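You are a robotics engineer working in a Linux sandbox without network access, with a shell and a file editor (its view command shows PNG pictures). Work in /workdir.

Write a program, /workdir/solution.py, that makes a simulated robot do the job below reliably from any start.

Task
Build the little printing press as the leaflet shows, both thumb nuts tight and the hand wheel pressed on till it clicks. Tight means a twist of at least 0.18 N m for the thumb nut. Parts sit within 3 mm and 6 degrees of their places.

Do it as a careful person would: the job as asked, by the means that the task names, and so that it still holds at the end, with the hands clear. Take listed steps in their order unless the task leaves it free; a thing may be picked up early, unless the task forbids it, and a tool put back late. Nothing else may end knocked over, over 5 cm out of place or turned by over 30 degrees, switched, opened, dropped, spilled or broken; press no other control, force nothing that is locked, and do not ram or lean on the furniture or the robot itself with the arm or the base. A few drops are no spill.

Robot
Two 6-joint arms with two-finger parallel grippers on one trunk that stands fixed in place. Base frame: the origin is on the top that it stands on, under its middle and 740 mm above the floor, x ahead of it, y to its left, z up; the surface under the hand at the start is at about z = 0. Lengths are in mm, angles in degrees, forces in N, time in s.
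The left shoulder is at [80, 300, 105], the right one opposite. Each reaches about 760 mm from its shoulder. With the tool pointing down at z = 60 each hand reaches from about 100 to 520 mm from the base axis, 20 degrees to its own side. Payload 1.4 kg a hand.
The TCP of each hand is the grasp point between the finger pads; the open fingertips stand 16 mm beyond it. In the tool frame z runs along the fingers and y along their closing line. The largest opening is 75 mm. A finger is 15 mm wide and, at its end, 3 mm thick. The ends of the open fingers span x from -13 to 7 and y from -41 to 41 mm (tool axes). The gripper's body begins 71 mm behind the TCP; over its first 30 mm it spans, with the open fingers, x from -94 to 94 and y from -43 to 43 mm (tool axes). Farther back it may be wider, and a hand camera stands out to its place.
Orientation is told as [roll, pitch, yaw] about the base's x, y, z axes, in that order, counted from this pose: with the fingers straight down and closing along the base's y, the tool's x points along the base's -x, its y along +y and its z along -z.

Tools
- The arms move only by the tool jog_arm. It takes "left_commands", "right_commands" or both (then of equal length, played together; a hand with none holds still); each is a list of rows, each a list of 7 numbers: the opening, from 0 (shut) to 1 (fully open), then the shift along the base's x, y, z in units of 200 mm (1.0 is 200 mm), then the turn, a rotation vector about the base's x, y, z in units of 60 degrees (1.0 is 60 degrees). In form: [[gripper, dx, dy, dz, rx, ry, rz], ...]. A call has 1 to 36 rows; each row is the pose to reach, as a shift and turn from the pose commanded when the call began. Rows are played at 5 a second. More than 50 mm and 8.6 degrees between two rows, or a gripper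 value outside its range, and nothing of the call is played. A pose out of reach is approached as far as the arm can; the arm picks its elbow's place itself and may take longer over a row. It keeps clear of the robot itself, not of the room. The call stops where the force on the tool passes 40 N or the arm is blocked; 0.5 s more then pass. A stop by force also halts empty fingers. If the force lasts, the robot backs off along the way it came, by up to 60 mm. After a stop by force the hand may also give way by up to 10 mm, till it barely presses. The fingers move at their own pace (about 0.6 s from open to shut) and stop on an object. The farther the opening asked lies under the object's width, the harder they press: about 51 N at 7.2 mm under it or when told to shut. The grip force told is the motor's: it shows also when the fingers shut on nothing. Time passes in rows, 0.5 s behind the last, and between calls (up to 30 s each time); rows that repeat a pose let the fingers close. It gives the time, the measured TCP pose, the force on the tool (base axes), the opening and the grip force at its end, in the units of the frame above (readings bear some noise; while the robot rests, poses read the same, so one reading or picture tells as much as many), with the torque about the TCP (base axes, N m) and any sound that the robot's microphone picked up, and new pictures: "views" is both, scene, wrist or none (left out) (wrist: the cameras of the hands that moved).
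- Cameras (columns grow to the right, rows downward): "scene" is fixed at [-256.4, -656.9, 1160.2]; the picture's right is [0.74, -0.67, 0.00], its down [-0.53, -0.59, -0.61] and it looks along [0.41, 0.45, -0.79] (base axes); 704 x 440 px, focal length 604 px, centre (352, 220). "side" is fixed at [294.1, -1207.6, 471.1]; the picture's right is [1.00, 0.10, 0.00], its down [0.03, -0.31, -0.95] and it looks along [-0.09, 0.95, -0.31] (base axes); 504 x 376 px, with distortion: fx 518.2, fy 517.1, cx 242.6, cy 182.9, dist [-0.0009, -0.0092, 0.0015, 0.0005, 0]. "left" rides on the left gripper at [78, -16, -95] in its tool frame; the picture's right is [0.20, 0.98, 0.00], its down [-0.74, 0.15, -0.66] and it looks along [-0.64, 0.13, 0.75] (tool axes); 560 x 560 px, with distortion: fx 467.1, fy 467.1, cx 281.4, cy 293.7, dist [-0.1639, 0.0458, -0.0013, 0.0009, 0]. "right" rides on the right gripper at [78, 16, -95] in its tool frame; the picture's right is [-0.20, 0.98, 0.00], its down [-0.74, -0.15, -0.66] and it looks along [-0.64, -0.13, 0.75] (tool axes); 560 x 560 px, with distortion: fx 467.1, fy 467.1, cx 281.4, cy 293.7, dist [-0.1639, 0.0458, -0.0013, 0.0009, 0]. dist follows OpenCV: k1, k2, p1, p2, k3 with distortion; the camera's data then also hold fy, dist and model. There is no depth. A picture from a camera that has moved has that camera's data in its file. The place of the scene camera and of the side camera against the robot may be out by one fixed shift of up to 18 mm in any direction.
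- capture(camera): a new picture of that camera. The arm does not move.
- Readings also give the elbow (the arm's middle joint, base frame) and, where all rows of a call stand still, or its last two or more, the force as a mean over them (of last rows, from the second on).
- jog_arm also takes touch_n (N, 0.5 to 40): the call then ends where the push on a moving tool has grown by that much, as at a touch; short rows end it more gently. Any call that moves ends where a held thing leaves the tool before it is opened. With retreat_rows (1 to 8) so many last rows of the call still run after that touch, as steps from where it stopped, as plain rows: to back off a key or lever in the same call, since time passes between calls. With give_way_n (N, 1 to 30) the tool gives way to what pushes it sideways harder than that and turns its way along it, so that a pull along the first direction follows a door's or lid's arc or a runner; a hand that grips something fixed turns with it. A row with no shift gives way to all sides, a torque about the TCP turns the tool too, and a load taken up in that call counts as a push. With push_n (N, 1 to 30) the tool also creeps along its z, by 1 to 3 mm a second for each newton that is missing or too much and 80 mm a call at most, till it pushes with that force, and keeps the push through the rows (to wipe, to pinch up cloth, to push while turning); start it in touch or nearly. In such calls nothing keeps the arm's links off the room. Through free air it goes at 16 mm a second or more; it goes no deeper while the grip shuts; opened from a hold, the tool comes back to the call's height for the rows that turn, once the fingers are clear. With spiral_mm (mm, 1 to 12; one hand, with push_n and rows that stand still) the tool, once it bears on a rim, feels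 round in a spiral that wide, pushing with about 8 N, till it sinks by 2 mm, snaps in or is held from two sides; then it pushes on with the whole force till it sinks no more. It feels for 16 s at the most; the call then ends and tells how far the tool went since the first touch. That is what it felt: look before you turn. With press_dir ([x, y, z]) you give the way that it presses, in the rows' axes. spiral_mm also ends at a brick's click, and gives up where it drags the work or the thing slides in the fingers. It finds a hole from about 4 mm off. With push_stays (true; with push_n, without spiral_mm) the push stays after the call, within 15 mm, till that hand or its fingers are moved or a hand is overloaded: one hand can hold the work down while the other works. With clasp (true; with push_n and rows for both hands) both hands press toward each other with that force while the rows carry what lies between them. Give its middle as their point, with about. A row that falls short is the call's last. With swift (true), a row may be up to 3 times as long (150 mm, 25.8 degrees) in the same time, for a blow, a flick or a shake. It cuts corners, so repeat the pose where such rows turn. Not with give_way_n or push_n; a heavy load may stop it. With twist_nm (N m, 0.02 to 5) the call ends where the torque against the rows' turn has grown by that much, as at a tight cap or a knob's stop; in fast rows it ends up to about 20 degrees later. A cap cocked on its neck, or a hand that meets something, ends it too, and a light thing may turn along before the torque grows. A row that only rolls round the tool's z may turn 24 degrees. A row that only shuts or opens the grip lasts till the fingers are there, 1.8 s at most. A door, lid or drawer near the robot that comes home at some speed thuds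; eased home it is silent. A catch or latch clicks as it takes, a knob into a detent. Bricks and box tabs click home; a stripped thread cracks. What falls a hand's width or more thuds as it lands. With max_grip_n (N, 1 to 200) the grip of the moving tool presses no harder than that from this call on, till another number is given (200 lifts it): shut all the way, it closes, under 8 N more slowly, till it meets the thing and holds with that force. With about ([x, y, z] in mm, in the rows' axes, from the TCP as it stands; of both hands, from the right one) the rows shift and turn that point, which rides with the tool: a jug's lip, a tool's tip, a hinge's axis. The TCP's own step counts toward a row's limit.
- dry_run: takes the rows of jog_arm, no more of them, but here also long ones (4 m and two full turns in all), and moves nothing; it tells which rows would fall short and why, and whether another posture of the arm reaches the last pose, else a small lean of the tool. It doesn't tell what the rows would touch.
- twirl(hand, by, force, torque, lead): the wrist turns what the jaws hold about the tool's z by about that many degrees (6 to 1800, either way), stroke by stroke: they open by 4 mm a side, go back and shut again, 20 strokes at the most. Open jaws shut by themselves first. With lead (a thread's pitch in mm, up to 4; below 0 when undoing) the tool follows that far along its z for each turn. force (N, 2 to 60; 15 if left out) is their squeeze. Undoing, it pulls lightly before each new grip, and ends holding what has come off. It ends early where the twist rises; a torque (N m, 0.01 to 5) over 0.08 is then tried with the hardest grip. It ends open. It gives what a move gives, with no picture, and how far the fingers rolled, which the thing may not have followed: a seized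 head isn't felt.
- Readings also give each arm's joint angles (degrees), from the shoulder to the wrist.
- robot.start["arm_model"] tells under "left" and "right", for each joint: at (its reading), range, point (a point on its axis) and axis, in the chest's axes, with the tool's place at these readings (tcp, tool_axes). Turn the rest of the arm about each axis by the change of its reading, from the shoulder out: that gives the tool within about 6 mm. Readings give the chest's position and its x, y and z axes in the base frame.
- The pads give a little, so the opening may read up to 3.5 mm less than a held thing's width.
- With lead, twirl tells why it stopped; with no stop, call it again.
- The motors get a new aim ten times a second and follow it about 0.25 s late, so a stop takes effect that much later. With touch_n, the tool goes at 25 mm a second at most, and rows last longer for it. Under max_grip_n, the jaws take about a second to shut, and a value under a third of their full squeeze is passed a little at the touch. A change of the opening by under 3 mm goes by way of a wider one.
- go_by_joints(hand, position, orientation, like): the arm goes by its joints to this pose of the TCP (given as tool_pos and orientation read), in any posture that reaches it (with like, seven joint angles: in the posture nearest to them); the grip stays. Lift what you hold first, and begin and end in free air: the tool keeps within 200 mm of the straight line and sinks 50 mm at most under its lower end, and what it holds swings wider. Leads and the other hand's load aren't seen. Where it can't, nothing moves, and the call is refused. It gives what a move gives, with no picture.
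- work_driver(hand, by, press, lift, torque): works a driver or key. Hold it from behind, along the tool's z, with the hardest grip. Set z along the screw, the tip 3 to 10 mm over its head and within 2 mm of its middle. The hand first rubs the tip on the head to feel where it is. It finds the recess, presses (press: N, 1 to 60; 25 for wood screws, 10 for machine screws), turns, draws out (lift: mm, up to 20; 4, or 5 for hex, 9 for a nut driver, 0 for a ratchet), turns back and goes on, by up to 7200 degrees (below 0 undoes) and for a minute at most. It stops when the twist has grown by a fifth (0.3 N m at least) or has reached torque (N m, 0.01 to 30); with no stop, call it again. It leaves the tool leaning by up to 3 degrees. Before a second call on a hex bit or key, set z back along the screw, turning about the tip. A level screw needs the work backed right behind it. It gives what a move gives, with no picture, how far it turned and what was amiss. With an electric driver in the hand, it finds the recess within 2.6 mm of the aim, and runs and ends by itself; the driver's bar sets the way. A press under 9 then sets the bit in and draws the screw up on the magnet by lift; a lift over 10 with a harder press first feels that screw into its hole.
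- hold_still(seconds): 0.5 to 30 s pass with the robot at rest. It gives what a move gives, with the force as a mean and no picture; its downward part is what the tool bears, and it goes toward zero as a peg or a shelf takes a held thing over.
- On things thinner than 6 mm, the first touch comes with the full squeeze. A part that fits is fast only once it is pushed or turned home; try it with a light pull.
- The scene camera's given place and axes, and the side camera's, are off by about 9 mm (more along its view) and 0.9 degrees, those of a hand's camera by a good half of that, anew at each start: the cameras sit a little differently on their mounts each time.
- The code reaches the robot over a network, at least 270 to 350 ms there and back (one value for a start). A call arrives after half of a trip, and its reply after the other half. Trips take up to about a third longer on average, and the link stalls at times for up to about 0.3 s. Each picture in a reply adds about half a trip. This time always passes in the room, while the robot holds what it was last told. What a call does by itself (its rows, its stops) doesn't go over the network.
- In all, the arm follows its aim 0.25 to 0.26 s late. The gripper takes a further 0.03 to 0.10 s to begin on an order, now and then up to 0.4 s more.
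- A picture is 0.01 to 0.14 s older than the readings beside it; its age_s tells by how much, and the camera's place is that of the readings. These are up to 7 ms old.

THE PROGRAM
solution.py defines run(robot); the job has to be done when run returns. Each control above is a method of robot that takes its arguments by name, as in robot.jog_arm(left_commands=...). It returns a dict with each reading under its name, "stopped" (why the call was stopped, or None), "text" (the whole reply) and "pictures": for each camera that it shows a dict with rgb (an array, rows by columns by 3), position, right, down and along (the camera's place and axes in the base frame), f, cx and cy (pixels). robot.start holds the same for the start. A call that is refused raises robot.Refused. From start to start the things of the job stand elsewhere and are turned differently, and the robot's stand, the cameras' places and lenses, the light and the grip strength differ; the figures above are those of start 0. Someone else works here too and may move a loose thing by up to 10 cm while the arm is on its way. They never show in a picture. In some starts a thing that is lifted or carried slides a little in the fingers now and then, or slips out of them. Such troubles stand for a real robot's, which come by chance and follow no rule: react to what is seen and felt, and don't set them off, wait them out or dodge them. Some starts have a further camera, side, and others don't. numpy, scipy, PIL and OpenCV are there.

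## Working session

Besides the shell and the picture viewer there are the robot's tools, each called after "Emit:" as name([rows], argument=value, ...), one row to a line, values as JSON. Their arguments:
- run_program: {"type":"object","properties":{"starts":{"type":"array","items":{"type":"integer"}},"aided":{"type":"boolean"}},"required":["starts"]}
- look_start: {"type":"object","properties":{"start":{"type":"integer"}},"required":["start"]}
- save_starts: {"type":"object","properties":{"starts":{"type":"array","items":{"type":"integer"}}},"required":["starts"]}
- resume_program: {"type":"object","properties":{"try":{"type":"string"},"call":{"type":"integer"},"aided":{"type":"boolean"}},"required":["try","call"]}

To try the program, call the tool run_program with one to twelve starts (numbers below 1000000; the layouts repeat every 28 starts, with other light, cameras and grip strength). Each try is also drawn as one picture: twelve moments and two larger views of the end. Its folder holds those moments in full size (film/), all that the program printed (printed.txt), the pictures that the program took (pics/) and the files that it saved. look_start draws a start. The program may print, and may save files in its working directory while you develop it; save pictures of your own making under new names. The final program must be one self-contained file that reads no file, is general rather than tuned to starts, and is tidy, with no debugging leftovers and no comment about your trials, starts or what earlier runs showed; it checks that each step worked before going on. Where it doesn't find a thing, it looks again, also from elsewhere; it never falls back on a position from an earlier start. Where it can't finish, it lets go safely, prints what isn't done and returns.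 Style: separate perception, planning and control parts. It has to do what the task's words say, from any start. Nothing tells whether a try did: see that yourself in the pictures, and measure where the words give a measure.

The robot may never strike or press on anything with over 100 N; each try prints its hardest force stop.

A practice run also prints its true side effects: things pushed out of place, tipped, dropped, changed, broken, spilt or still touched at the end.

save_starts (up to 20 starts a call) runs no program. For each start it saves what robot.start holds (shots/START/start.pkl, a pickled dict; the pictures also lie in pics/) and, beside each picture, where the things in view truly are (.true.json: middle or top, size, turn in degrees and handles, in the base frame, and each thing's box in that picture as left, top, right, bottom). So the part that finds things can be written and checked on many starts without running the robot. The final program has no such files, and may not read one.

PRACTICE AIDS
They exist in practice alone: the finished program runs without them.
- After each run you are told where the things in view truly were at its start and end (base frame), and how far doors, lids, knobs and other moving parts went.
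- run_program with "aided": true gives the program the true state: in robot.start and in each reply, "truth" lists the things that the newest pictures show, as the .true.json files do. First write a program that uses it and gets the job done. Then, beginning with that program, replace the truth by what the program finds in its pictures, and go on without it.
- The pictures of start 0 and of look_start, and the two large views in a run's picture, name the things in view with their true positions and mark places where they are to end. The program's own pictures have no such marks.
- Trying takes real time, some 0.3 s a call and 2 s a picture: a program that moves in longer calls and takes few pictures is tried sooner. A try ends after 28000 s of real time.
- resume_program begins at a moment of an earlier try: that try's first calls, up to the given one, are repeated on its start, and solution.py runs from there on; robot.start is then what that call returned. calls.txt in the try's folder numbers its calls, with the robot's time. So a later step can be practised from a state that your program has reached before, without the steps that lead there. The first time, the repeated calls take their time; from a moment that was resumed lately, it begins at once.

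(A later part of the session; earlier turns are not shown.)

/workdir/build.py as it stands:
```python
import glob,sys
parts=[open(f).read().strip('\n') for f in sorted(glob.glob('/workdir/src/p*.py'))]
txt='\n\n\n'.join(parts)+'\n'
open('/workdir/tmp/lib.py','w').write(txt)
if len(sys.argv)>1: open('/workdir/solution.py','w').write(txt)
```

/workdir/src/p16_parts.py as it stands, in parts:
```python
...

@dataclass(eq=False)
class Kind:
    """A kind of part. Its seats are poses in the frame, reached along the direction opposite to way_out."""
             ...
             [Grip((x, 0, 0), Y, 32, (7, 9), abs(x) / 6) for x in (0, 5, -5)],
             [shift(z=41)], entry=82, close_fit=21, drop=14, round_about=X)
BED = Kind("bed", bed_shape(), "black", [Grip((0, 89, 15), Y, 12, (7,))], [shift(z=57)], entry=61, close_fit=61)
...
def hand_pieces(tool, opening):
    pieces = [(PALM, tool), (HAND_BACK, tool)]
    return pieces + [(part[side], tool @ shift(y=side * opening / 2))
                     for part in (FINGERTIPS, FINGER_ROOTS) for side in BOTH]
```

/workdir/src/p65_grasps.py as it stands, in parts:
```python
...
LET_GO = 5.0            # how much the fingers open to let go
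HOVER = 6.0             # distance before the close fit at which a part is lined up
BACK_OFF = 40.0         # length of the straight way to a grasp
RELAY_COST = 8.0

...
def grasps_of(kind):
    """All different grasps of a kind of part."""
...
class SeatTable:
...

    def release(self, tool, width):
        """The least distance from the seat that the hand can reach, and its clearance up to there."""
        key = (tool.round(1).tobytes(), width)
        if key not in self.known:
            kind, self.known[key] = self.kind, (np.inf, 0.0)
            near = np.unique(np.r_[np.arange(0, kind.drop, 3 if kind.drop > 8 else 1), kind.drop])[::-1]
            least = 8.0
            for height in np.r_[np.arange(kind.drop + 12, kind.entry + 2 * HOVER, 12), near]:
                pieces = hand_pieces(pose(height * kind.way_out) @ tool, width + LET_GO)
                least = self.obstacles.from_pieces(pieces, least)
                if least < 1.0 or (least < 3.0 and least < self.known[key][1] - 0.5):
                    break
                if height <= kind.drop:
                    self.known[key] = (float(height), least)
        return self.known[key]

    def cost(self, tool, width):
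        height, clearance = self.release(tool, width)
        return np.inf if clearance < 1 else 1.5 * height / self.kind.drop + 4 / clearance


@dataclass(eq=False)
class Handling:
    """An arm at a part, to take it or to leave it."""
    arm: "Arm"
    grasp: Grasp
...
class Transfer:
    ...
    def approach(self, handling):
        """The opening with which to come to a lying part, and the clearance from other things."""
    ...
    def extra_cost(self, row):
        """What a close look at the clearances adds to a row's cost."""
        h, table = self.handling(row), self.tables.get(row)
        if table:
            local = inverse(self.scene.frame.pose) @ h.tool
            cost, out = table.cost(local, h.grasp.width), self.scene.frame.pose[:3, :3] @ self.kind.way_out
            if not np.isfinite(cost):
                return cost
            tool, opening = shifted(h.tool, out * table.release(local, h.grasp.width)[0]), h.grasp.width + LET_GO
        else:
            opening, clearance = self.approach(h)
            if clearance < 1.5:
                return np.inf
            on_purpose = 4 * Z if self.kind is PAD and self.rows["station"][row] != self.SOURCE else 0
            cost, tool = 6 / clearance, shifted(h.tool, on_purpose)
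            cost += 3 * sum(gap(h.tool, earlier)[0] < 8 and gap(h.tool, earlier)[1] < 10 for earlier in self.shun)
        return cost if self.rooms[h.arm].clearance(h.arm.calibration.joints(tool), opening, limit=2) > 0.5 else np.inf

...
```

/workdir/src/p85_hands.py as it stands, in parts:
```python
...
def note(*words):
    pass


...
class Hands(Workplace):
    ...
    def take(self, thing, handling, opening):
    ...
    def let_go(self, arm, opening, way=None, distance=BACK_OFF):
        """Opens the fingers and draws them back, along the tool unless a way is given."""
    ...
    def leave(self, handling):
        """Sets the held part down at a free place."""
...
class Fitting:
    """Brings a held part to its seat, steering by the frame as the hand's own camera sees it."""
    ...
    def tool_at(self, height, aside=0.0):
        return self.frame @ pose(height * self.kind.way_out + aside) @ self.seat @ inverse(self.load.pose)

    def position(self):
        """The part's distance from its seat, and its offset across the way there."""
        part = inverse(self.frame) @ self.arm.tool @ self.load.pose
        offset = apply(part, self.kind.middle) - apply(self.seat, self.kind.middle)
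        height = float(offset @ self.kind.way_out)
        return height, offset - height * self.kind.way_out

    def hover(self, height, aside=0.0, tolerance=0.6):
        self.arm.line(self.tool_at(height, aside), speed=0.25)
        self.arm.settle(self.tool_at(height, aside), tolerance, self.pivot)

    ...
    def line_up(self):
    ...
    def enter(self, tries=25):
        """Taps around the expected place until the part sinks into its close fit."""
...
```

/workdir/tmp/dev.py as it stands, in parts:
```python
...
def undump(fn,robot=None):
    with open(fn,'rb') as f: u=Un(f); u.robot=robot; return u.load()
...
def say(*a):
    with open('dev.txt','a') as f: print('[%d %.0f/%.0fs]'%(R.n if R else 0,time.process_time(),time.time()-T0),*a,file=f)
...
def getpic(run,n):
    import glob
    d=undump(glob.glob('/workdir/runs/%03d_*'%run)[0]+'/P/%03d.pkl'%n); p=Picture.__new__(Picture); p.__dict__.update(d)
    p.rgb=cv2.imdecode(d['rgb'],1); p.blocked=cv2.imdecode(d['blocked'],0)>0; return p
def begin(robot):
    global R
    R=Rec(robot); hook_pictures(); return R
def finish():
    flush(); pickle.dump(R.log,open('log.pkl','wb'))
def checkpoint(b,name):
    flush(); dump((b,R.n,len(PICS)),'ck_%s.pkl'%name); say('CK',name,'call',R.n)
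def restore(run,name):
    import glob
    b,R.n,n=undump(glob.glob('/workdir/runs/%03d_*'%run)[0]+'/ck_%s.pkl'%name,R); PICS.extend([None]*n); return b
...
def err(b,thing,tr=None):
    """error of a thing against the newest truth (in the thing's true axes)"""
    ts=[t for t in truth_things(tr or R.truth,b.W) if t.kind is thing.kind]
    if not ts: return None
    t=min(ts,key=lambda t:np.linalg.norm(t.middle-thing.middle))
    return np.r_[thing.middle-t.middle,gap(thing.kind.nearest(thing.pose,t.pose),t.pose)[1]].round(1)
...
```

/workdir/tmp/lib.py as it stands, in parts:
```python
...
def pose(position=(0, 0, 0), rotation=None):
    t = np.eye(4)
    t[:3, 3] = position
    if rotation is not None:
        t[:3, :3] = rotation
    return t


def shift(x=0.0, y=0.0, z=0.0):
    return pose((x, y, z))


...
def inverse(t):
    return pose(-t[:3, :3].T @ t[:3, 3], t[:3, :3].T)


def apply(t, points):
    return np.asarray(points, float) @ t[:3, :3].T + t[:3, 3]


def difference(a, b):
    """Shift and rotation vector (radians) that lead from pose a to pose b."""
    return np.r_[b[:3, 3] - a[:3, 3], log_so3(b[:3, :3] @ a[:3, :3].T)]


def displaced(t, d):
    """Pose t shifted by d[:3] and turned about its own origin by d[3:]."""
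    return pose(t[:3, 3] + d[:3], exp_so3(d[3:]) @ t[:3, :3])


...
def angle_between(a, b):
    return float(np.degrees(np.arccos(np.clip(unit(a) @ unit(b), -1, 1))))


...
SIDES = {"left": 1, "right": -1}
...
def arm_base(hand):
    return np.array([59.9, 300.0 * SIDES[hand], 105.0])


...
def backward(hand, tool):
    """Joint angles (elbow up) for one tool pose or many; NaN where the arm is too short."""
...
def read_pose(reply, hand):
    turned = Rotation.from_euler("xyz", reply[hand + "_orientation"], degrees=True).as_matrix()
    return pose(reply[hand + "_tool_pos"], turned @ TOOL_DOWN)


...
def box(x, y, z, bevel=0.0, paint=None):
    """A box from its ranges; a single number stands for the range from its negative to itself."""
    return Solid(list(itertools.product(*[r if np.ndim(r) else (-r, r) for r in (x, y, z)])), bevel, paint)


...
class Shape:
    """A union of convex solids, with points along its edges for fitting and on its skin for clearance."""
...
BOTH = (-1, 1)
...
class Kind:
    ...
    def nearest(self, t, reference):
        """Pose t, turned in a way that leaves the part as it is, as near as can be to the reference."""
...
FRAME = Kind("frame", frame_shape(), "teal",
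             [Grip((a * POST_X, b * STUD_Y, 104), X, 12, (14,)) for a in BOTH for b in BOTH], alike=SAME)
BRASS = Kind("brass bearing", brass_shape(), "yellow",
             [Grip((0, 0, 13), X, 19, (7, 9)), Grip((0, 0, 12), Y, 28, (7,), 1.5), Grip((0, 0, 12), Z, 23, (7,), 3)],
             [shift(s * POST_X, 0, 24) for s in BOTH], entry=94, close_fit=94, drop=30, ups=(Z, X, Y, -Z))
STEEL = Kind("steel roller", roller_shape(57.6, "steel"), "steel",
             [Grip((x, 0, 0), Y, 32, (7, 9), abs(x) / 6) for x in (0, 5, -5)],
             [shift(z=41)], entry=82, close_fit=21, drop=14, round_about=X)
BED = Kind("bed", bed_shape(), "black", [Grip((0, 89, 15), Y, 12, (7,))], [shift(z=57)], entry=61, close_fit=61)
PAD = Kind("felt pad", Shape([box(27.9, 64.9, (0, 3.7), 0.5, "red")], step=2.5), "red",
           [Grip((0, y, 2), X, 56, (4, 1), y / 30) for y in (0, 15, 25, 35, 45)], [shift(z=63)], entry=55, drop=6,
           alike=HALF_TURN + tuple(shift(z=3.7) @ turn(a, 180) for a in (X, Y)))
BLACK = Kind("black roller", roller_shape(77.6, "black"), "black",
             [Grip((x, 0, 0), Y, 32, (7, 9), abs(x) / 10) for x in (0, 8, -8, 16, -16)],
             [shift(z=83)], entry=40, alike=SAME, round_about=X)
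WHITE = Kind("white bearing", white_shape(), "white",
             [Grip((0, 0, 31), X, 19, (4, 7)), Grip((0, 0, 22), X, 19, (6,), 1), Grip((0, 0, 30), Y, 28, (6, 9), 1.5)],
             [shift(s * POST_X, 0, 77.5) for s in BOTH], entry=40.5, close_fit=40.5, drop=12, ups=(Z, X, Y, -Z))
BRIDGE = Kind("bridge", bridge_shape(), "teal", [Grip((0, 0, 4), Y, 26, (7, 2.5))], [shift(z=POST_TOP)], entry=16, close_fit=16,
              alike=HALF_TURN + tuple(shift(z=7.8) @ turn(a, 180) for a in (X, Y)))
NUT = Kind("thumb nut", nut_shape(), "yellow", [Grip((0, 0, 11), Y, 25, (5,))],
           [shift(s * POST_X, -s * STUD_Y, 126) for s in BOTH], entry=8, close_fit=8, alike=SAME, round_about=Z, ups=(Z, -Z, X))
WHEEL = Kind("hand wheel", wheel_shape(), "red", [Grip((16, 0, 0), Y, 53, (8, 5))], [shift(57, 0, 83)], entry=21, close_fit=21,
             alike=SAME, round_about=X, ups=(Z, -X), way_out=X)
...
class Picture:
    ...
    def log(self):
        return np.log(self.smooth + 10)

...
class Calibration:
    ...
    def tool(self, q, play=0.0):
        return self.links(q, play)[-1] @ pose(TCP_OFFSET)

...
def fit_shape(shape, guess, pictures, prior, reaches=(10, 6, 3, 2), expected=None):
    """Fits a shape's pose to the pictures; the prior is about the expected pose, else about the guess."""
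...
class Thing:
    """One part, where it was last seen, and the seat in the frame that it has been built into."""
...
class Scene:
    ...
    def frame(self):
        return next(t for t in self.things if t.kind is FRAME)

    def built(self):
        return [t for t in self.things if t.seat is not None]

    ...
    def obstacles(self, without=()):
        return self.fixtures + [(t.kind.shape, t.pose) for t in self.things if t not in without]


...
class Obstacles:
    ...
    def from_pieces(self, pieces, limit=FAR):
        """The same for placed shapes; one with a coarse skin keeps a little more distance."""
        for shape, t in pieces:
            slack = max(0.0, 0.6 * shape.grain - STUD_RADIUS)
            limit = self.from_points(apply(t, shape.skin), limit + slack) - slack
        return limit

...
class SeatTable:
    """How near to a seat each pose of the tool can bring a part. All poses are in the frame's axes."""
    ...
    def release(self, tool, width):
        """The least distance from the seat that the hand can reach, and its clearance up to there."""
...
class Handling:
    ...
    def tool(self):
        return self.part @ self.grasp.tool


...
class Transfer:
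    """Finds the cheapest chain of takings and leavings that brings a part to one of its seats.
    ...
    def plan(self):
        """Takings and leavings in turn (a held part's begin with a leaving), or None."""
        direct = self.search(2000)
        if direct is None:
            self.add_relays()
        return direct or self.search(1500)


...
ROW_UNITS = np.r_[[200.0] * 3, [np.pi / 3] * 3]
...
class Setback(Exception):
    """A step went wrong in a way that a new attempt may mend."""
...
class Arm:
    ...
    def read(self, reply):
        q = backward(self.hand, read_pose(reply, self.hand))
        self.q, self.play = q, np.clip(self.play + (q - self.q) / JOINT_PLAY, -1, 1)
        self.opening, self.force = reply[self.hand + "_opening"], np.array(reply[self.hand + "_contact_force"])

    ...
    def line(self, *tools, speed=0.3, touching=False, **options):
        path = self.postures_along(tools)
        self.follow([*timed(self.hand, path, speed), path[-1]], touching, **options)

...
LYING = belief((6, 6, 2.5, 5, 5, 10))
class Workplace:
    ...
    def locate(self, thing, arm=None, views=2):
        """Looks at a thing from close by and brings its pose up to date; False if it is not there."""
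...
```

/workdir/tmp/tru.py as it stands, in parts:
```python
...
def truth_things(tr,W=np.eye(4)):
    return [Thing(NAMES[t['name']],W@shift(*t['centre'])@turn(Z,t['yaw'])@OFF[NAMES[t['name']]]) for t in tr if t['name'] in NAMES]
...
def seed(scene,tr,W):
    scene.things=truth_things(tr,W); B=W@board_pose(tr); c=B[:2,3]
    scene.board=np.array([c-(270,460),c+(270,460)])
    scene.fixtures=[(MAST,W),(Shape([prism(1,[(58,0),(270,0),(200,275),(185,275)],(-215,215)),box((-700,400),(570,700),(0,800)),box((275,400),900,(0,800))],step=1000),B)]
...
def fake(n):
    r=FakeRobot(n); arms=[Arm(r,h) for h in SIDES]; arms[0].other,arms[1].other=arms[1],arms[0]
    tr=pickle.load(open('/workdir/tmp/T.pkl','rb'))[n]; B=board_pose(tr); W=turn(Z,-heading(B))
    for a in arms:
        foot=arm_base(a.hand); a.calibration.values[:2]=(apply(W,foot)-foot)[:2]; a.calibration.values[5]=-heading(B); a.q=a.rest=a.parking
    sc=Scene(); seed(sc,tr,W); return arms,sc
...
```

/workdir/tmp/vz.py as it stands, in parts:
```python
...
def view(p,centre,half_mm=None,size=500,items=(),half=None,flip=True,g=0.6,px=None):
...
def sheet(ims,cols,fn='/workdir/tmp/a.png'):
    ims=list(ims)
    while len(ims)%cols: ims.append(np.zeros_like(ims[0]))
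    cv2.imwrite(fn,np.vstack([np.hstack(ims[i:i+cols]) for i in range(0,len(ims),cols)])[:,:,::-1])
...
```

```bash
cd /workdir
cd tmp && cat > t1.py <<'EOF'
from tru import *
from multiprocessing import Pool
def one(n):
    arms,sc=fake(n); filled=[]; out='%2d rL%d '%(n,np.linalg.norm((sc.frame.pose[:3,3]-arm_base('left'))[:2])); t0=time.time(); det=[]
    for kind in (BRASS,STEEL,BED,PAD,BLACK,WHITE,BRIDGE,NUT,WHEEL):
        things=[t for t in sc.things if t.kind is kind]
        while len(things)<len(kind.seats): things.append(Thing(kind,shift(300,-20,6))); sc.things.append(things[-1])
        for th,seat in zip(things,kind.seats):
            tb=SeatTable(kind,seat,filled); tr=Transfer(arms,sc,th,[tb]); pl=tr.plan()
            if pl is None: out+=' %s:NONE'%kind.name[:3].upper()
            else:
                h,c=tb.release(inverse(sc.frame.pose)@pl[-1].tool,pl[-1].grasp.width)
                out+=' %s:%s%d/%d/%.0f'%(kind.name[:3],''.join(x.arm.hand[0] for x in pl[::2]),angle_between(pl[-1].tool[:3,2],-Z),h,c)
            th.pose=sc.frame.pose@seat; th.seat=seat; filled=filled+[(kind,seat)]
    return out+' %ds'%(time.time()-t0)
if __name__=='__main__':
    with Pool(2) as p:
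        for o in p.imap(one,[int(a) for a in sys.argv[1:]] or range(28)): print(o,flush=True)
EOF
export OMP_NUM_THREADS=1 OPENBLAS_NUM_THREADS=1; python3 t1.py
```

```text
 0 rL324  bra:l15/18/6 bra:l15/27/5 ste:l22/12/2 bed:l7/0/8 fel:l37/6/4 bla:r22/0/7 whi:r29/0/3 whi:r22/0/4 bri:r22/3/3 thu:l15/0/5 thu:r22/0/4 han:r7/0/8 10s
 1 rL226  bra:l7/18/3 bra:l22/24/3 ste:l22/12/2 bed:l7/0/8 fel:l29/5/2 bla:r16/0/3 whi:l15/0/5 whi:r22/0/4 bri:rl0/0/8 thu:l15/0/5 thu:r22/0/4 han:r7/0/8 12s
 2 rL306  bra:l7/15/4 BRA:NONE ste:l22/12/2 bed:l7/0/8 FEL:NONE bla:ll14/0/7 whi:l14/12/6 whi:l15/3/5 bri:l22/0/8 thu:l15/0/5 thu:l15/0/5 han:r41/3/3 9s
 3 rL311  BRA:NONE bra:ll0/12/4 ste:l22/12/2 bed:l7/0/8 fel:ll0/5/3 bla:r16/0/3 whi:lr29/0/3 whi:r29/0/3 BRI:NONE thu:r22/0/6 thu:l29/0/4 han:r16/4/4 12s
 4 rL362  bra:l15/27/5 bra:l7/18/3 ste:l22/12/2 bed:l7/0/8 fel:l37/6/4 bla:l15/0/7 whi:l22/0/4 whi:l22/0/4 BRI:NONE thu:r45/0/3 thu:l15/0/5 han:rl7/1/3 5s
 5 rL364  bra:l15/27/5 bra:l15/18/6 ste:l22/12/2 bed:l7/0/8 fel:l37/6/4 bla:l0/0/3 whi:l22/0/4 whi:l15/0/5 bri:l37/0/8 thu:l15/0/5 thu:l30/0/4 han:ll0/0/8 9s
 6 rL206  bra:l7/24/4 bra:l7/21/4 ste:l21/14/3 bed:l7/0/8 fel:ll0/5/3 bla:ll14/0/7 whi:r22/0/4 whi:r37/3/6 bri:r22/0/8 thu:l15/0/5 thu:l15/0/5 HAN:NONE 10s
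 7 rL325  bra:l15/27/5 bra:l15/18/6 ste:l22/12/2 bed:l7/0/8 fel:l37/6/4 bla:l7/4/3 whi:r29/0/3 whi:l22/0/4 bri:r30/0/8 thu:r22/0/4 thu:r29/0/4 han:r33/3/4 5s
 8 rL348  bra:l15/18/6 bra:l14/27/5 ste:l22/12/2 bed:l7/0/8 fel:l37/6/4 bla:l15/0/7 whi:l15/0/5 whi:rl22/0/4 BRI:NONE thu:l15/0/5 thu:l15/0/5 han:r21/0/8 8s
 9 rL275  bra:l0/12/4 bra:l14/15/4 ste:l22/12/2 bed:l7/0/8 fel:l37/6/4 bla:r41/4/3 whi:l7/0/5 whi:rl22/0/4 bri:l14/0/8 thu:l29/0/4 thu:l15/0/5 han:l7/1/3 8s
10 rL338  bra:rl7/18/5 bra:l15/27/5 ste:l22/12/2 bed:l7/0/8 fel:l29/5/2 bla:r16/0/3 whi:r22/0/4 whi:r22/0/4 BRI:NONE thu:l15/0/5 thu:r29/0/5 han:r14/0/6 9s
11 rL254  bra:l22/24/3 bra:l15/18/6 ste:l21/14/3 bed:l7/0/8 fel:ll0/2/3 bla:l15/0/7 whi:l37/3/6 whi:rl15/0/5 bri:r37/0/8 thu:l15/0/6 thu:l22/0/4 han:rl7/1/3 10s
12 rL204  bra:l7/18/3 bra:l15/30/5 ste:l22/12/2 bed:l7/0/8 fel:l37/6/4 bla:r37/0/3 whi:l15/0/5 whi:ll15/0/5 bri:r37/0/8 thu:r37/0/3 thu:l15/0/5 han:r30/3/3 14s
13 rL181  bra:l22/27/5 bra:l0/24/4 ste:l21/14/3 bed:l7/0/8 fel:ll0/2/3 bla:l0/2/3 whi:l15/0/5 whi:l7/3/5 bri:r30/0/8 thu:r22/0/4 thu:l15/0/5 han:rl0/0/8 11s
14 rL348  bra:l15/18/6 bra:l15/27/5 ste:l22/12/2 bed:l7/0/8 fel:l37/6/4 bla:l15/0/7 whi:l15/0/5 whi:l22/0/4 BRI:NONE thu:l15/0/5 thu:l15/0/5 han:r21/0/8 5s
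15 rL361  bra:l37/21/5 bra:ll15/18/6 ste:l22/12/2 bed:l7/0/8 fel:l37/6/4 bla:l16/1/3 whi:l15/3/5 whi:l15/0/5 bri:r45/0/8 thu:l22/0/4 thu:rl15/0/5 han:ll7/1/3 6s
16 rL150  bra:l0/21/3 bra:lr29/15/4 ste:l26/12/4 bed:l7/0/8 fel:ll0/2/3 bla:r21/0/3 whi:l15/3/5 whi:r29/0/3 bri:l37/0/8 thu:l15/0/5 thu:r37/0/5 han:r16/0/8 9s
17 rL282  bra:l15/18/6 bra:l15/27/5 ste:l22/12/2 BED:NONE fel:l37/6/4 bla:l15/0/7 whi:l15/0/5 WHI:NONE bri:r37/0/8 thu:l15/0/5 thu:l15/0/5 han:r30/3/3 8s
18 rL370  bra:l15/18/6 bra:r29/27/5 ste:l22/12/2 bed:l7/0/8 fel:l37/6/4 bla:r22/0/7 WHI:NONE whi:l29/0/3 bri:r22/0/8 thu:l15/0/5 thu:r22/0/4 han:r30/3/3 8s
19 rL387  bra:l15/27/5 bra:l22/15/4 ste:l22/12/2 bed:l14/0/8 fel:l37/6/4 bla:l15/0/7 whi:l15/0/5 whi:l22/0/4 bri:r30/0/8 thu:l15/0/5 thu:l22/0/4 han:l16/4/3 3s
20 rL267  bra:l7/24/4 bra:l15/18/6 ste:l22/12/2 bed:l7/0/8 fel:l37/6/4 bla:l7/4/3 whi:r22/0/4 whi:l15/0/5 bri:r14/0/5 thu:l15/0/5 thu:r22/0/4 han:r7/1/3 8s
21 rL232  bra:l7/21/4 bra:l15/18/6 ste:l21/14/3 bed:l7/0/8 fel:ll0/5/3 bla:l7/4/3 whi:lr37/3/6 whi:r29/0/3 bri:l37/0/8 thu:l15/0/5 thu:r22/0/4 han:r22/0/8 10s
22 rL356  bra:l15/18/6 bra:l15/27/5 ste:l22/12/2 bed:l7/0/8 fel:l37/6/4 bla:l15/0/7 whi:rl15/0/5 whi:l15/0/5 bri:rl0/0/8 thu:rl15/0/5 thu:l15/0/5 han:r37/0/5 5s
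23 rL421  bra:l15/27/5 bra:ll22/15/4 ste:l22/12/2 bed:l7/0/8 fel:l37/6/4 bla:l22/0/7 whi:l22/0/4 whi:l29/0/3 bri:r30/0/8 thu:l15/0/5 thu:l22/0/4 han:rl16/4/3 4s
24 rL395  bra:l15/27/5 bra:l7/18/3 ste:l22/12/2 bed:l7/0/8 fel:l37/6/4 bla:ll14/0/7 whi:l22/0/4 whi:l22/0/4 BRI:NONE thu:l22/0/4 thu:l15/0/5 han:rl30/3/3 6s
25 rL414  bra:l37/9/3 bra:l15/27/5 ste:l22/12/2 bed:ll7/0/8 fel:l37/6/4 bla:r22/0/7 whi:l30/0/3 whi:r22/0/4 bri:r14/0/5 thu:l22/0/4 THU:NONE han:r7/0/8 24s
26 rL192  bra:lr29/15/4 bra:l14/15/4 ste:l21/14/3 bed:l7/0/8 fel:ll0/5/3 bla:l7/4/3 whi:lr37/3/6 whi:r29/0/3 bri:rl0/0/8 thu:l22/0/4 thu:l15/0/5 han:r16/0/8 6s
27 rL326  bra:l15/27/5 bra:l0/24/4 ste:l22/12/2 bed:l7/0/8 fel:l37/6/4 bla:l16/4/1 whi:r37/3/6 whi:l37/3/6 bri:r37/0/8 thu:l15/0/5 thu:l15/0/5 han:rl30/3/3 6s
```

```bash
cd /workdir && python3 - <<'EOF'
p='/workdir/src/p65_grasps.py'; s=open(p).read()
a=s.index('    def release(self, tool, width):'); b=s.index('@dataclass(eq=False)\nclass Handling')
s=s[:a]+'''    def release(self, tool, width):
        """The least distance from the seat that the hand can reach, and its clearance up to there."""
        key = (tool.round(1).tobytes(), width)
        if key not in self.known:
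            kind, least, self.known[key] = self.kind, 8.0, (np.inf, 0.0)
            highest = kind.drop + SPARE_DROP
            near = np.arange(highest, -0.1, -1.0 if highest < 20 else -3.0)
            for height in np.r_[np.arange(highest + 12, kind.entry + 2 * HOVER, 12), near]:
                pieces = hand_pieces(pose(height * kind.way_out) @ tool, width + LET_GO)
                least = self.obstacles.from_pieces(pieces, least)
                if least < 0.5 or (height < kind.drop and least < min(2.5, self.known[key][1] - 0.3)):
                    break
                if height <= highest:
                    self.known[key] = (float(height), least)
        return self.known[key]

    def cost(self, tool, width, held):
        """A part that is held already may be fitted with less to spare than one that is yet to be taken."""
        height, clearance = self.release(tool, width)
        if clearance < (0.5 if held else 1.5) or height > self.kind.drop + SPARE_DROP * held:
            return np.inf
        return 1.5 * height / self.kind.drop + 4 / max(clearance, 1.0)


'''+s[b:]
s=s.replace("RELAY_COST = 8.0","SPARE_DROP = 3.0\nRELAY_COST = 8.0")
s=s.replace('''            cost, out = table.cost(local, h.grasp.width), self.scene.frame.pose[:3, :3] @ self.kind.way_out
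''','''            cost = table.cost(local, h.grasp.width, h.grasp not in grasps_of(self.kind))
            out = self.scene.frame.pose[:3, :3] @ self.kind.way_out
''')
open(p,'w').write(s)
p='/workdir/src/p16_parts.py'; s=open(p).read()
s=s.replace("close_fit=21, drop=14","close_fit=21, drop=15")
open(p,'w').write(s)
EOF
cat > src/p90_builder.py <<'EOF'
# =============================================================================
# CONTROL: the steps of the leaflet
# =============================================================================

class Builder(Hands):

    def bring(self, thing, table):
        """Takes a part, changing hands or grasps as needed, until it is held fit for its seat."""
        for _ in range(10):
            transfer = Transfer(self.arms, self.scene, thing, [table])
            chain = transfer.plan()
            if chain is None:
                raise Setback(f"the {thing.kind.name} cannot be brought to its seat")
            note("plan", [describe(h) for h in chain])
            if not transfer.holder:
                self.take(thing, chain[0], transfer.approach(chain[0])[0])
            elif chain[0].seat is not None:
                return chain[0]
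            else:
                self.leave(chain[0])
                if not self.locate(thing, chain[1].arm):
                    raise Setback(f"the {thing.kind.name} is not where it was set down")
        raise Setback(f"the {thing.kind.name} cannot be taken the right way")

    def set_in(self, fitting, table):
        arm, kind, load = fitting.arm, fitting.kind, fitting.load
        fitting.line_up()
        aside = fitting.enter() if kind.close_fit else 0.0
        height = min(table.release(fitting.seat @ inverse(load.pose), load.grasp.width)[0], kind.drop + SPARE_DROP)
        if kind.close_fit is None:
            fitting.hover(height + 3, tolerance=0.35)
        arm.line(fitting.tool_at(height - (3 if height == 0 else 0), aside), speed=0.15, touching=True)
        note("release", height, fitting.position())
        self.let_go(arm, load.grasp.width + LET_GO, fitting.frame[:3, :3] @ kind.way_out, kind.entry + 20 - height)
        load.thing.pose, load.thing.seat = self.scene.frame.pose @ fitting.seat, table.seat

    def table(self, kind, seat):
        return SeatTable(kind, seat, [(t.kind, t.seat) for t in self.scene.built()])
EOF
cat >> src/p85_hands.py <<'EOF'


def describe(h):
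    return None
EOF
cat >> tmp/dev.py <<'EOF'
lib.describe=rel
def seat_err(b,th):
    f=[t for t in truth_things(R.truth) if t.kind is FRAME]; ts=[t for t in truth_things(R.truth) if t.kind is th.kind]
    if not f or not ts: return None
    return min(((apply(inverse(f[0].pose),t.middle)-apply(th.seat,th.kind.middle)).round(1) for t in ts),key=np.linalg.norm)
EOF
python3 build.py
cat > solution.py <<'EOF'
import sys; sys.path.insert(0,'/workdir/tmp')
from dev import *
def run(robot):
    R=begin(robot)
    try:
        b=restore(13,'survey'); b.__class__=Builder; seed(b.scene,pickle.load(open('/workdir/tmp/T.pkl','rb'))[1],b.W)
        for a in b.arms: a.parking=np.radians([20 * SIDES[a.hand], -35, 105, 70, 0, 0])
        b.locate(b.scene.frame,b.arms[0],3)
        for kind in (BRASS,STEEL,BED,PAD,BLACK,WHITE,BRIDGE):
            for i,seat in enumerate(kind.seats):
                th=[t for t in b.scene.things if t.kind is kind and t.seat is None][0]
                ok=b.locate(th); say(th.kind.name,ok,err(b,th))
                tb=b.table(kind,seat); h=b.bring(th,tb); b.set_in(Fitting(b,h),tb); say('SEATED',seat_err(b,th))
                checkpoint(b,kind.name.split()[0]+str(i))
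    except Exception: say(traceback.format_exc())
    finish()
EOF
python3 tmp/mock.py 13 survey 1200
```

```text
 0.] 19
[362 52/53s]   frame 0.8 100 [0. 0. 0. 0. 0. 0.]
[375 53/54s]   tap [-0. -0.  0.] [-0.23 -0.2   0.  ] -5.24
[376 53/54s]   release 0.0 (-1.2949776384203489, array([-0.48, -0.34,  0.  ]))
[379 53/54s] SEATED [-63.7 268.7 -77.5]
[379 53/54s] CK white1 call 379
[384 54/55s] bridge True [0. 0. 0. 0.]
[384 54/56s]   plan ['r tcp[ 478. -243.   23.] lean45 w26 q[ -2.  30.  94.  55. -47. -92.] g[ 7.  0. -1.]', 'r tcp[230. 121. 133.] lean45 w26 q[84. 37. 56. 77. 43. 85.] g[ 7.  0. -1.]']
[387 55/56s]   pregrasp 0.8 100 [0. 0. 0. 0. 0. 0.]
[396 55/56s]   closed 26 26 [ 2.9  -0.17 -0.36  0.48 -0.28  0.04]
[398 55/56s]   in hand 0.8 100 [-0. -0. -0.  0.  0.  0.] 26
[398 55/56s]   plan ['r tcp[230. 121. 133.] lean45 w26 q[84. 37. 56. 77. 43. 85.] g[ 7.  0. -1.]']
[401 56/57s]   in hand 0.8 100 [-0. -0.  0.  0. -0. -0.] 26
[401 56/57s]   frame 0.8 100 [0. 0. 0. 0. 0. 0.]
[408 56/57s]   in hand 0.8 100 [ 0. -0.  0. -0. -0. -0.] 26
[408 56/57s]   frame 0.8 100 [0. 0. 0. 0. 0. 0.]
[421 57/58s]   tap [-0. -0.  0.] [-0.19  0.6   0.  ] -8.02
[422 57/58s]   release 0.0 (-4.045964065215358, array([-0.38,  1.21,  0.  ]))
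[425 57/58s] SEATED [-253.1  347.6 -110. ]
[425 57/58s] CK bridge0 call 425
```

Emit:
resume_program(try="013_start1", call=43, aided=true)

```text
start 1: the program ran to its end; ended at 130 s after 14 calls; force stops 0; side effects: none; picture: runs/016_start1/film.png
truly, at the start (base frame, mm): press frame middle [211.0, 137.0, 73.0], turned 179.0 degrees; brass lower bearing middle [334.0, 54.0, 18.0], turned 138.0 degrees; white upper bearing middle [224.0, -132.0, 26.0], turned -158.0 degrees; brass lower bearing middle [483.0, 34.0, 18.0], turned -68.0 degrees; white upper bearing middle [550.0, -228.0, 26.0], turned 146.0 degrees; steel roller middle [266.0, 316.0, 22.0], turned -179.0 degrees; black rubber roller middle [277.0, -94.0, 22.0], turned -179.0 degrees; press bed middle [355.0, 529.0, 23.0], turned -143.0 degrees; red felt pad middle [413.0, 374.0, 16.0], turned -89.0 degrees; teal top bridge middle [458.0, -215.0, 18.0], turned -89.0 degrees; thumb nut middle [401.0, 157.0, 14.0], turned -176.0 degrees; thumb nut middle [500.0, -13.0, 14.0], turned 94.0 degrees; red hand wheel middle [335.0, -264.0, 33.0], turned 1.0 degrees; grey work board middle [459.0, 121.0, 7.0], turned -89.0 degrees; yellow t-shirt middle [351.0, -539.0, 33.0]; leaflet middle [618.0, 125.0, 139.0], turned -89.0 degrees
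truly, at the end (base frame, mm): press frame middle [211.0, 137.0, 73.0], turned 179.0 degrees; brass lower bearing middle [259.0, 3.0, 18.0], turned 136.0 degrees; white upper bearing middle [224.0, -132.0, 26.0], turned -158.0 degrees; brass lower bearing middle [483.0, 34.0, 18.0], turned -68.0 degrees; white upper bearing middle [550.0, -228.0, 26.0], turned 146.0 degrees; steel roller middle [266.0, 316.0, 22.0], turned -179.0 degrees; black rubber roller middle [277.0, -94.0, 22.0], turned -179.0 degrees; press bed middle [355.0, 529.0, 23.0], turned -143.0 degrees; red felt pad middle [413.0, 374.0, 16.0], turned -89.0 degrees; teal top bridge middle [458.0, -215.0, 18.0], turned -89.0 degrees; thumb nut middle [401.0, 157.0, 14.0], turned -176.0 degrees; thumb nut middle [500.0, -13.0, 14.0], turned 94.0 degrees; red hand wheel middle [335.0, -264.0, 33.0], turned 1.0 degrees; grey work board middle [459.0, 121.0, 7.0], turned -89.0 degrees; yellow t-shirt middle [351.0, -539.0, 33.0]; leaflet middle [618.0, 125.0, 139.0], turned -89.0 degrees
```

```bash
cd /workdir && cut -c1-200 runs/016_start1/dev.txt | sed 's/  */ /g' | head -150
```

```text
[54 10/32s] brass bearing False [75.9 49.7 0. 2. ]
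[54 10/32s] plan ['l tcp[356. 33. 28.] lean15 w19 q[-41. 26. 94. 62. -14. -91.] g[-0. 4. 21.]', 'l tcp[283. 125. 51.] lean15 w19 q[-37. -3. 123. 53. 13. 51.] g[-0. 4. 21.]']
[57 11/38s] pregrasp 0.05 349 [ 0.6 0.62 0.07 -0.1 0.11 -0.87]
[57 11/38s] Traceback (most recent call last):
 File "solution.py", line 13, in run
 tb=b.table(kind,seat); h=b.bring(th,tb); b.set_in(Fitting(b,h),tb); say('SEATED',seat_err(b,th))
 ~~~~~~~^^^^^^^
 File "/workdir/tmp/lib.py", line 1904, in bring
 self.take(thing, chain[0], transfer.approach(chain[0])[0])
 ~~~~~~~~~^^^^^^^^^^^^^^^^^^^^^^^^^^^^^^^^^^^^^^^^^^^^^^^^^
 File "/workdir/tmp/lib.py", line 1771, in take
 raise Setback(f"the {kind.name} is no longer where it was")
lib.Setback: the brass bearing is no longer where it was
```

```bash
cd /workdir && cat >> tmp/dev.py <<'EOF'
def relocate(b,th):
    for _ in range(3):
        if b.locate(th): return True
        ts=[t for t in truth_things(R.truth,b.W) if t.kind is th.kind]
        say('reseed'); 
        if ts: th.pose=min(ts,key=lambda t:np.linalg.norm(t.middle-th.middle)).pose
    return False
EOF
sed -i 's/ok=b.locate(th); say/ok=relocate(b,th); say/' solution.py
```

```text
(no output)
```

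Emit:
resume_program(try="013_start1", call=43, aided=true)

```text
start 1: the program ran to its end; ended at 334 s after 119 calls; force stops 0; side effects: none; picture: runs/017_start1/film.png
truly, at the start (base frame, mm): press frame middle [211.0, 137.0, 73.0], turned 179.0 degrees; brass lower bearing middle [334.0, 54.0, 18.0], turned 138.0 degrees; white upper bearing middle [224.0, -132.0, 26.0], turned -158.0 degrees; brass lower bearing middle [483.0, 34.0, 18.0], turned -68.0 degrees; white upper bearing middle [550.0, -228.0, 26.0], turned 146.0 degrees; steel roller middle [266.0, 316.0, 22.0], turned -179.0 degrees; black rubber roller middle [277.0, -94.0, 22.0], turned -179.0 degrees; press bed middle [355.0, 529.0, 23.0], turned -143.0 degrees; red felt pad middle [413.0, 374.0, 16.0], turned -89.0 degrees; teal top bridge middle [458.0, -215.0, 18.0], turned -89.0 degrees; thumb nut middle [401.0, 157.0, 14.0], turned -176.0 degrees; thumb nut middle [500.0, -13.0, 14.0], turned 94.0 degrees; red hand wheel middle [335.0, -264.0, 33.0], turned 1.0 degrees; grey work board middle [459.0, 121.0, 7.0], turned -89.0 degrees; yellow t-shirt middle [351.0, -539.0, 33.0]; leaflet middle [618.0, 125.0, 139.0], turned -89.0 degrees
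truly, at the end (base frame, mm): press frame middle [211.0, 137.0, 73.0], turned 179.0 degrees; brass lower bearing middle [257.0, 136.0, 42.0], turned 179.0 degrees; white upper bearing middle [224.0, -132.0, 26.0], turned -158.0 degrees; brass lower bearing middle [165.0, 138.0, 42.0], turned -1.0 degrees; white upper bearing middle [550.0, -228.0, 26.0], turned 146.0 degrees; steel roller middle [266.0, 316.0, 22.0], turned -179.0 degrees; black rubber roller middle [277.0, -94.0, 22.0], turned -179.0 degrees; press bed middle [355.0, 529.0, 23.0], turned -143.0 degrees; red felt pad middle [413.0, 374.0, 16.0], turned -89.0 degrees; teal top bridge middle [458.0, -215.0, 18.0], turned -89.0 degrees; thumb nut middle [401.0, 157.0, 14.0], turned -176.0 degrees; thumb nut middle [500.0, -13.0, 14.0], turned 94.0 degrees; red hand wheel middle [335.0, -264.0, 33.0], turned 1.0 degrees; yellow t-shirt middle [351.0, -539.0, 33.0]; grey work board middle [459.0, 121.0, 7.0], turned -89.0 degrees; leaflet middle [618.0, 125.0, 139.0], turned -89.0 degrees
```

```bash
cd /workdir && cut -c1-200 runs/017_start1/dev.txt | sed 's/  */ /g' | head -150
```

```text
[54 10/27s] reseed
[58 12/37s] brass bearing True [-1.1 2.3 -0.9 0.8]
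[58 13/37s] plan ['l tcp[284. -10. 27.] lean15 w19 q[-54. 21. 100. 57. 16. 78.] g[-0. 4. 21.]', 'l tcp[283. 125. 51.] lean15 w19 q[-37. -3. 123. 53. 13. 51.] g[-0. 4. 21.]']
[61 13/43s] pregrasp 0.79 349 [-0.22 -0.45 0.24 -0.24 0.3 0.21]
[68 13/48s] closed 18.5 19 [ 0.8 -1.47 -0.03 -0.43 0.09 -0.05]
[70 14/53s] in hand 0.81 241 [ 1.61 -0.18 -0.9 -0.01 0.38 -0.59] 18.5
[70 14/53s] plan ['l tcp[283. 123. 51.] lean15 w19 q[-37. -3. 123. 53. 14. 52.] g[ 0. 2. 21.]']
[72 14/60s] in hand 0.78 241 [ 0.17 -0.03 -0.2 0.18 0.12 -0.05] 18.5
[72 15/60s] frame 0.81 523 [ 0.15 0.19 -0.26 -0.05 0.02 0.03]
[79 15/70s] in hand 0.81 241 [ 0.16 0.01 -0.09 -0.02 -0. 0. ] 18.5
[79 15/70s] frame 0.83 452 [ 0.13 0.2 -0.2 -0.04 0.05 0.04]
[92 16/88s] tap [-0. -0. 0.] [ 0.2 -0.01 0. ] -6.07
[93 16/92s] release 18.0 (18.3571530874175, array([-0.5 , -0.46, 0. ]))
[96 16/96s] SEATED [-0. 0.2 0.4]
[96 16/97s] CK brass0 call 96
[101 19/107s] brass bearing True [-0.8 0.5 -0.5 0.9]
[101 19/107s] plan ['r tcp[502. 12. 27.] lean23 w19 q[40. 49. 57. 48. 6. 19.] g[-0. 5. 21.]', 'r tcp[191. 120. 51.] lean23 w19 q[77. 27. 87. 39. -7. -8.] g[-0. 5. 21.]']
[105 20/117s] pregrasp 0.75 344 [ 0.31 0.2 -0.07 0.27 -0.15 -0.47]
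[113 20/130s] closed 18.6 19 [ 1.53 2.79 1.22 0.51 -0.46 0.24]
[115 20/136s] in hand 0.82 243 [ 2.96 -0.22 -0.24 0.76 0.85 -0.03] 18.6
[115 20/136s] plan ['r tcp[191. 123. 52.] lean23 w19 q[77. 27. 87. 38. -7. -8.] g[-0. 2. 22.]']
[117 21/149s] in hand 0.87 243 [ 0.07 -0.26 -0.08 0. 0.38 0.05] 18.6
[117 21/149s] frame 0.79 495 [-0.21 0.33 -0.7 0.08 -0.01 -0.11]
[124 22/162s] in hand 0.86 243 [ 0. -0.03 0. 0.04 0.05 0.02] 18.6
[124 22/162s] frame 0.8 462 [-0.06 -0.12 -1.04 0.1 -0.09 -0.02]
[137 22/185s] tap [-0. -0. 0.] [ 0.13 -0.5 0. ] -7.69
[138 22/193s] release 15.0 (19.63273108236855, array([ 0.45, -0.56, 0. ]))
[141 23/200s] SEATED [ 0. -0.2 0.4]
[141 23/200s] CK brass1 call 141
[146 25/216s] steel roller True [ 1.7 1.9 -0.9 0.5]
[146 29/221s] plan ['l tcp[297. 304. 27.] lean23 w32 q[ 12. -6. 132. 61. 23. 100.] g[-4. 0. 6.]', 'l tcp[233. 123. 53.] lean23 w32 q[-50. -16. 134. 49. -15. -49.] g[-4. 0. 6.]']
[150 30/234s] pregrasp 0.66 200 [ 0.04 -0.11 0.72 0.19 -0.09 -0.05]
[159 30/246s] closed 36.8 32 [-2.03 -1.07 -0.58 -0.15 -0.01 -0.03]
[162 30/253s] Traceback (most recent call last):
 File "solution.py", line 13, in run
 tb=b.table(kind,seat); h=b.bring(th,tb); b.set_in(Fitting(b,h),tb); say('SEATED',seat_err(b,th))
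 ~~~~~~~^^^^^^^
 File "/workdir/tmp/lib.py", line 1904, in bring
 self.take(thing, chain[0], transfer.approach(chain[0])[0])
 ~~~~~~~~~^^^^^^^^^^^^^^^^^^^^^^^^^^^^^^^^^^^^^^^^^^^^^^^^^
 File "/workdir/tmp/lib.py", line 1780, in take
 raise Setback(f"the fingers did not close on the {kind.name}")
lib.Setback: the fingers did not close on the steel roller
```

```bash
cd /workdir/tmp && cat > s1.py <<'EOF'
from dev import *
import glob
run,a,b=map(int,sys.argv[1:4])
L=pickle.load(open(glob.glob('/workdir/runs/%03d_*'%run)[0]+'/log.pkl','rb')); prev={}
for n,name,k,r in L:
    for h in SIDES:
        if h+'_tool_pos' not in r: continue
        t=read_pose(r,h)
        if h+'_commands' in k and a<=n<=b and h in prev:
            rows=np.array(k[h+'_commands']); d=rows[-1,1:]*ROW_UNITS
            q0,q1=backward(h,prev[h]),backward(h,t); qc=backward(h,displaced(prev[h],d))
            print(n,h[0],len(rows),'cmd',d[:3].round(1),'got',difference(prev[h],t)[:3].round(1),'dq_cmd',np.degrees(qc-q0).round(2),'dq',np.degrees(q1-q0).round(2))
        prev[h]=t
EOF
python3 s1.py 17 106 137 | sed 's/  */ /g'; cat > v8.py <<'EOF'
from dev import *
from vz import view,sheet,label
import glob
n=len(glob.glob('/workdir/runs/017_start1/P/*')); ns=sorted(int(f[-7:-4]) for f in glob.glob('/workdir/runs/017_start1/P/*'))
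b,_,_=undump('/workdir/runs/017_start1/ck_brass1.pkl'); th=[t for t in b.scene.things if t.kind is STEEL][0]
ps=[getpic(17,k) for k in ns[-3:]]
f=fit_shape(STEEL.shape,th.pose,ps,LYING); t=STEEL.nearest(f.pose,th.pose); print(t[:3,3])
ch=Shape([box(20,(s*14.4,s*18.4),(-16,-11)) for s in BOTH])
sheet([view(p,t[:3,3],60,500,[(ch,t)]) for p in ps],3)
EOF
python3 v8.py
```

```text
106 r 4 cmd [ 8.1 -0.4 -23.8] got [ 6.4 2.1 -23.6] dq_cmd [-0.59 2.43 1.01 -2.89 0.13 0.48] dq [-0.26 2.79 0.27 -2.29 0.19 0.6 ]
107 r 2 cmd [1.2 1.6 9.7] got [1.9 1.6 2.9] dq_cmd [ 0.09 -1.3 0.5 -0.71 0.06 -0.45] dq [ 0.03 -0.28 0.05 -0.61 0.05 -0.2 ]
108 r 2 cmd [-0.8 -0.8 0.3] got [-0.3 -0.9 1.5] dq_cmd [-0.05 -0.32 0.5 -0.14 0.01 0.5 ] dq [-0.06 -0.84 1.27 -0.86 0.05 0.32]
109 r 4 cmd [ 6.8 4.2 -21.1] got [ 5.5 4. -15.5] dq_cmd [-0.25 3.46 -1.53 -1.35 -0.63 -0.84] dq [-0.11 2.72 -1.41 -0.95 -0.27 -0.38]
110 r 2 cmd [-0.2 -4. -2.8] got [ 0. -2.1 -3.7] dq_cmd [-0.11 -0.33 1.14 -0.43 0.63 -0.05] dq [-0.05 -0.06 0.89 -0.59 0.33 -0.2 ]
111 r 2 cmd [-0.7 1.9 1.6] got [-0.9 -0.4 0.4] dq_cmd [-0.05 0.3 -0.94 0.75 -0.69 0.54] dq [-0.08 0.07 -0.29 0.55 -0.23 0.44]
112 r 2 cmd [3.7 2.7 4.9] got [3.4 3.8 3.1] dq_cmd [ 0.1 -0.37 -0.05 -1. 0.26 -0.7 ] dq [ 0.09 0.1 -0.57 -0.7 -0.05 -0.47]
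113 r 3 cmd [0. 0. 0.] got [-0.1 -0.3 -0.6] dq_cmd [0. 0. 0. 0. 0. 0.] dq [-0.04 -0.12 0.36 -0.27 -0.07 0.05]
114 r 9 cmd [-1.6 -2.5 40.8] got [ 0. -2.7 44.2] dq_cmd [ -0.12 1.26 -11.83 11.55 -0.11 -0.04] dq [ -0.22 1.16 -12.32 11.69 -0.07 -0.28]
116 r 27 cmd [-329.1 109.1 112. ] got [-328.3 108.4 106.6] dq_cmd [ 37.17 -20.09 8.24 9.99 -13.54 -27.49] dq [ 37.13 -19.35 8.05 10.5 -13.31 -27.35]
118 r 6 cmd [ 2.5 -1.6 -24.5] got [ 0.2 -1.2 -25.2] dq_cmd [-0.45 -3.78 11.88 -9.14 -0.16 0.48] dq [-0.2 -3.89 12.24 -9.44 -0.32 0.34]
119 r 2 cmd [ 0.3 0.2 -1.5] got [ 0.3 -0.9 1.3] dq_cmd [ 0.27 0.73 -0.99 0.91 0.67 -0.65] dq [ 0.05 0.2 -0.71 0.81 0.18 -0.5 ]
120 r 2 cmd [-0.9 1. 1.6] got [0.7 1.4 0.6] dq_cmd [ 0.04 -0.69 0.92 -1.11 -0.1 0.65] dq [ 0.03 -0.09 0.13 -0.5 0.3 0.33]
121 r 2 cmd [-0.9 -0.3 -1.7] got [-1.3 0.1 -1.9] dq_cmd [-0.11 0.1 0.19 0. -0.72 -0.48] dq [ 0.06 0.02 0.39 -0.26 -0.3 -0.05]
122 r 2 cmd [ 1.6 -1.4 3.7] got [ 0.9 -1.6 0.7] dq_cmd [-0.23 -0.05 -0.79 0.86 -0.01 -0.03] dq [-0.16 -0.2 0.11 0.22 -0.06 -0.15]
123 r 2 cmd [-1.9 1.9 -4.3] got [-1.2 1.2 0.1] dq_cmd [ 0.38 0.78 -0.32 0.05 0.4 0.52] dq [ 0.22 0.36 -0.59 0.31 0.12 0.01]
125 r 2 cmd [ 3.5 -1.1 1.8] got [ 2.1 -0.1 0. ] dq_cmd [-0.43 -0.83 1.04 -0.91 -0.06 -0.4 ] dq [-0.25 -0.4 0.71 -0.72 0.02 -0.01]
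126 r 2 cmd [-3.8 0.1 -2.4] got [-2.5 -0.7 -0.7] dq_cmd [ 0.42 0.78 -0.88 1.02 -0.17 -0.12] dq [ 0.28 0.12 -0.13 0.42 -0. 0.04]
127 r 2 cmd [3.4 0.1 0.5] got [2.7 0.4 1.8] dq_cmd [-0.46 0.05 -0.14 -0.07 -0.15 -0.09] dq [-0.34 0.16 -0.61 0.3 -0.19 -0.46]
128 r 2 cmd [-2.7 -0.2 0.5] got [-1.3 0.6 -2.9] dq_cmd [ 0.48 -0.71 1.06 -0.83 0.65 0.77] dq [ 0.18 -0.01 0.68 -0.63 0.19 0.68]
129 r 2 cmd [-0.2 -1.3 4. ] got [ 0.1 -1.3 1.3] dq_cmd [ 0. -0.1 -0.8 0.93 -0.14 -0.71] dq [ 0.01 -0.38 0.28 0.01 0.05 -0.42]
130 r 2 cmd [-1.1 1.3 -4.4] got [-1.1 -0.7 0.1] dq_cmd [-0.04 0.9 -0.5 0.32 -0.44 0.51] dq [-0.02 0.17 -0.35 0.53 -0.32 0.21]
131 r 2 cmd [ 2.4 1. -2. ] got [ 1.5 1.9 -4.3] dq_cmd [ 0.05 -0.71 1.72 -1.86 0.75 -0.5 ] dq [-0.03 -0.16 1.35 -1.62 0.23 -0.16]
132 r 2 cmd [-0.8 -0.7 -0.6] got [-0.1 -0.8 2.4] dq_cmd [ 0.05 0.53 -0.83 0.97 0.02 0.42] dq [-0.01 0.38 -1.25 1.27 0. 0.04]
133 r 2 cmd [-0.5 0.3 -1. ] got [-0.3 0.8 -4.4] dq_cmd [ 0.06 -0.79 1.6 -1.49 0.02 0.08] dq [ 0.16 -0.11 1.19 -1.15 0.37 0.32]
134 r 2 cmd [ 1. -1.3 5. ] got [ 0.5 -1.6 3.8] dq_cmd [-0.39 -0.21 -0.78 0.86 -0.84 -0.7 ] dq [-0.26 -0.43 -0.17 0.42 -0.6 -0.66]
135 r 2 cmd [-1.2 4.1 -5.4] got [-0.3 2.9 0.4] dq_cmd [ 0.46 0.84 -0.04 -0.74 0.75 0.76] dq [ 0.3 0.07 -0.03 -0.66 0.61 0.41]
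136 r 2 cmd [ 0.1 -4.9 -3.3] got [-0.7 -4. -3.7] dq_cmd [-0.44 0.15 0.17 1.1 -0.85 -0.29] dq [-0.26 0.23 0.16 0.93 -0.65 0.01]
137 r 4 cmd [-0.4 2.8 -4.4] got [-0.5 3. -8.1] dq_cmd [ 0.44 -1.09 2.99 -3.3 0.8 -0.22] dq [ 0.33 -0.05 2.03 -2.36 0.52 -0.02]
[296.83 300.38  21.67]
```

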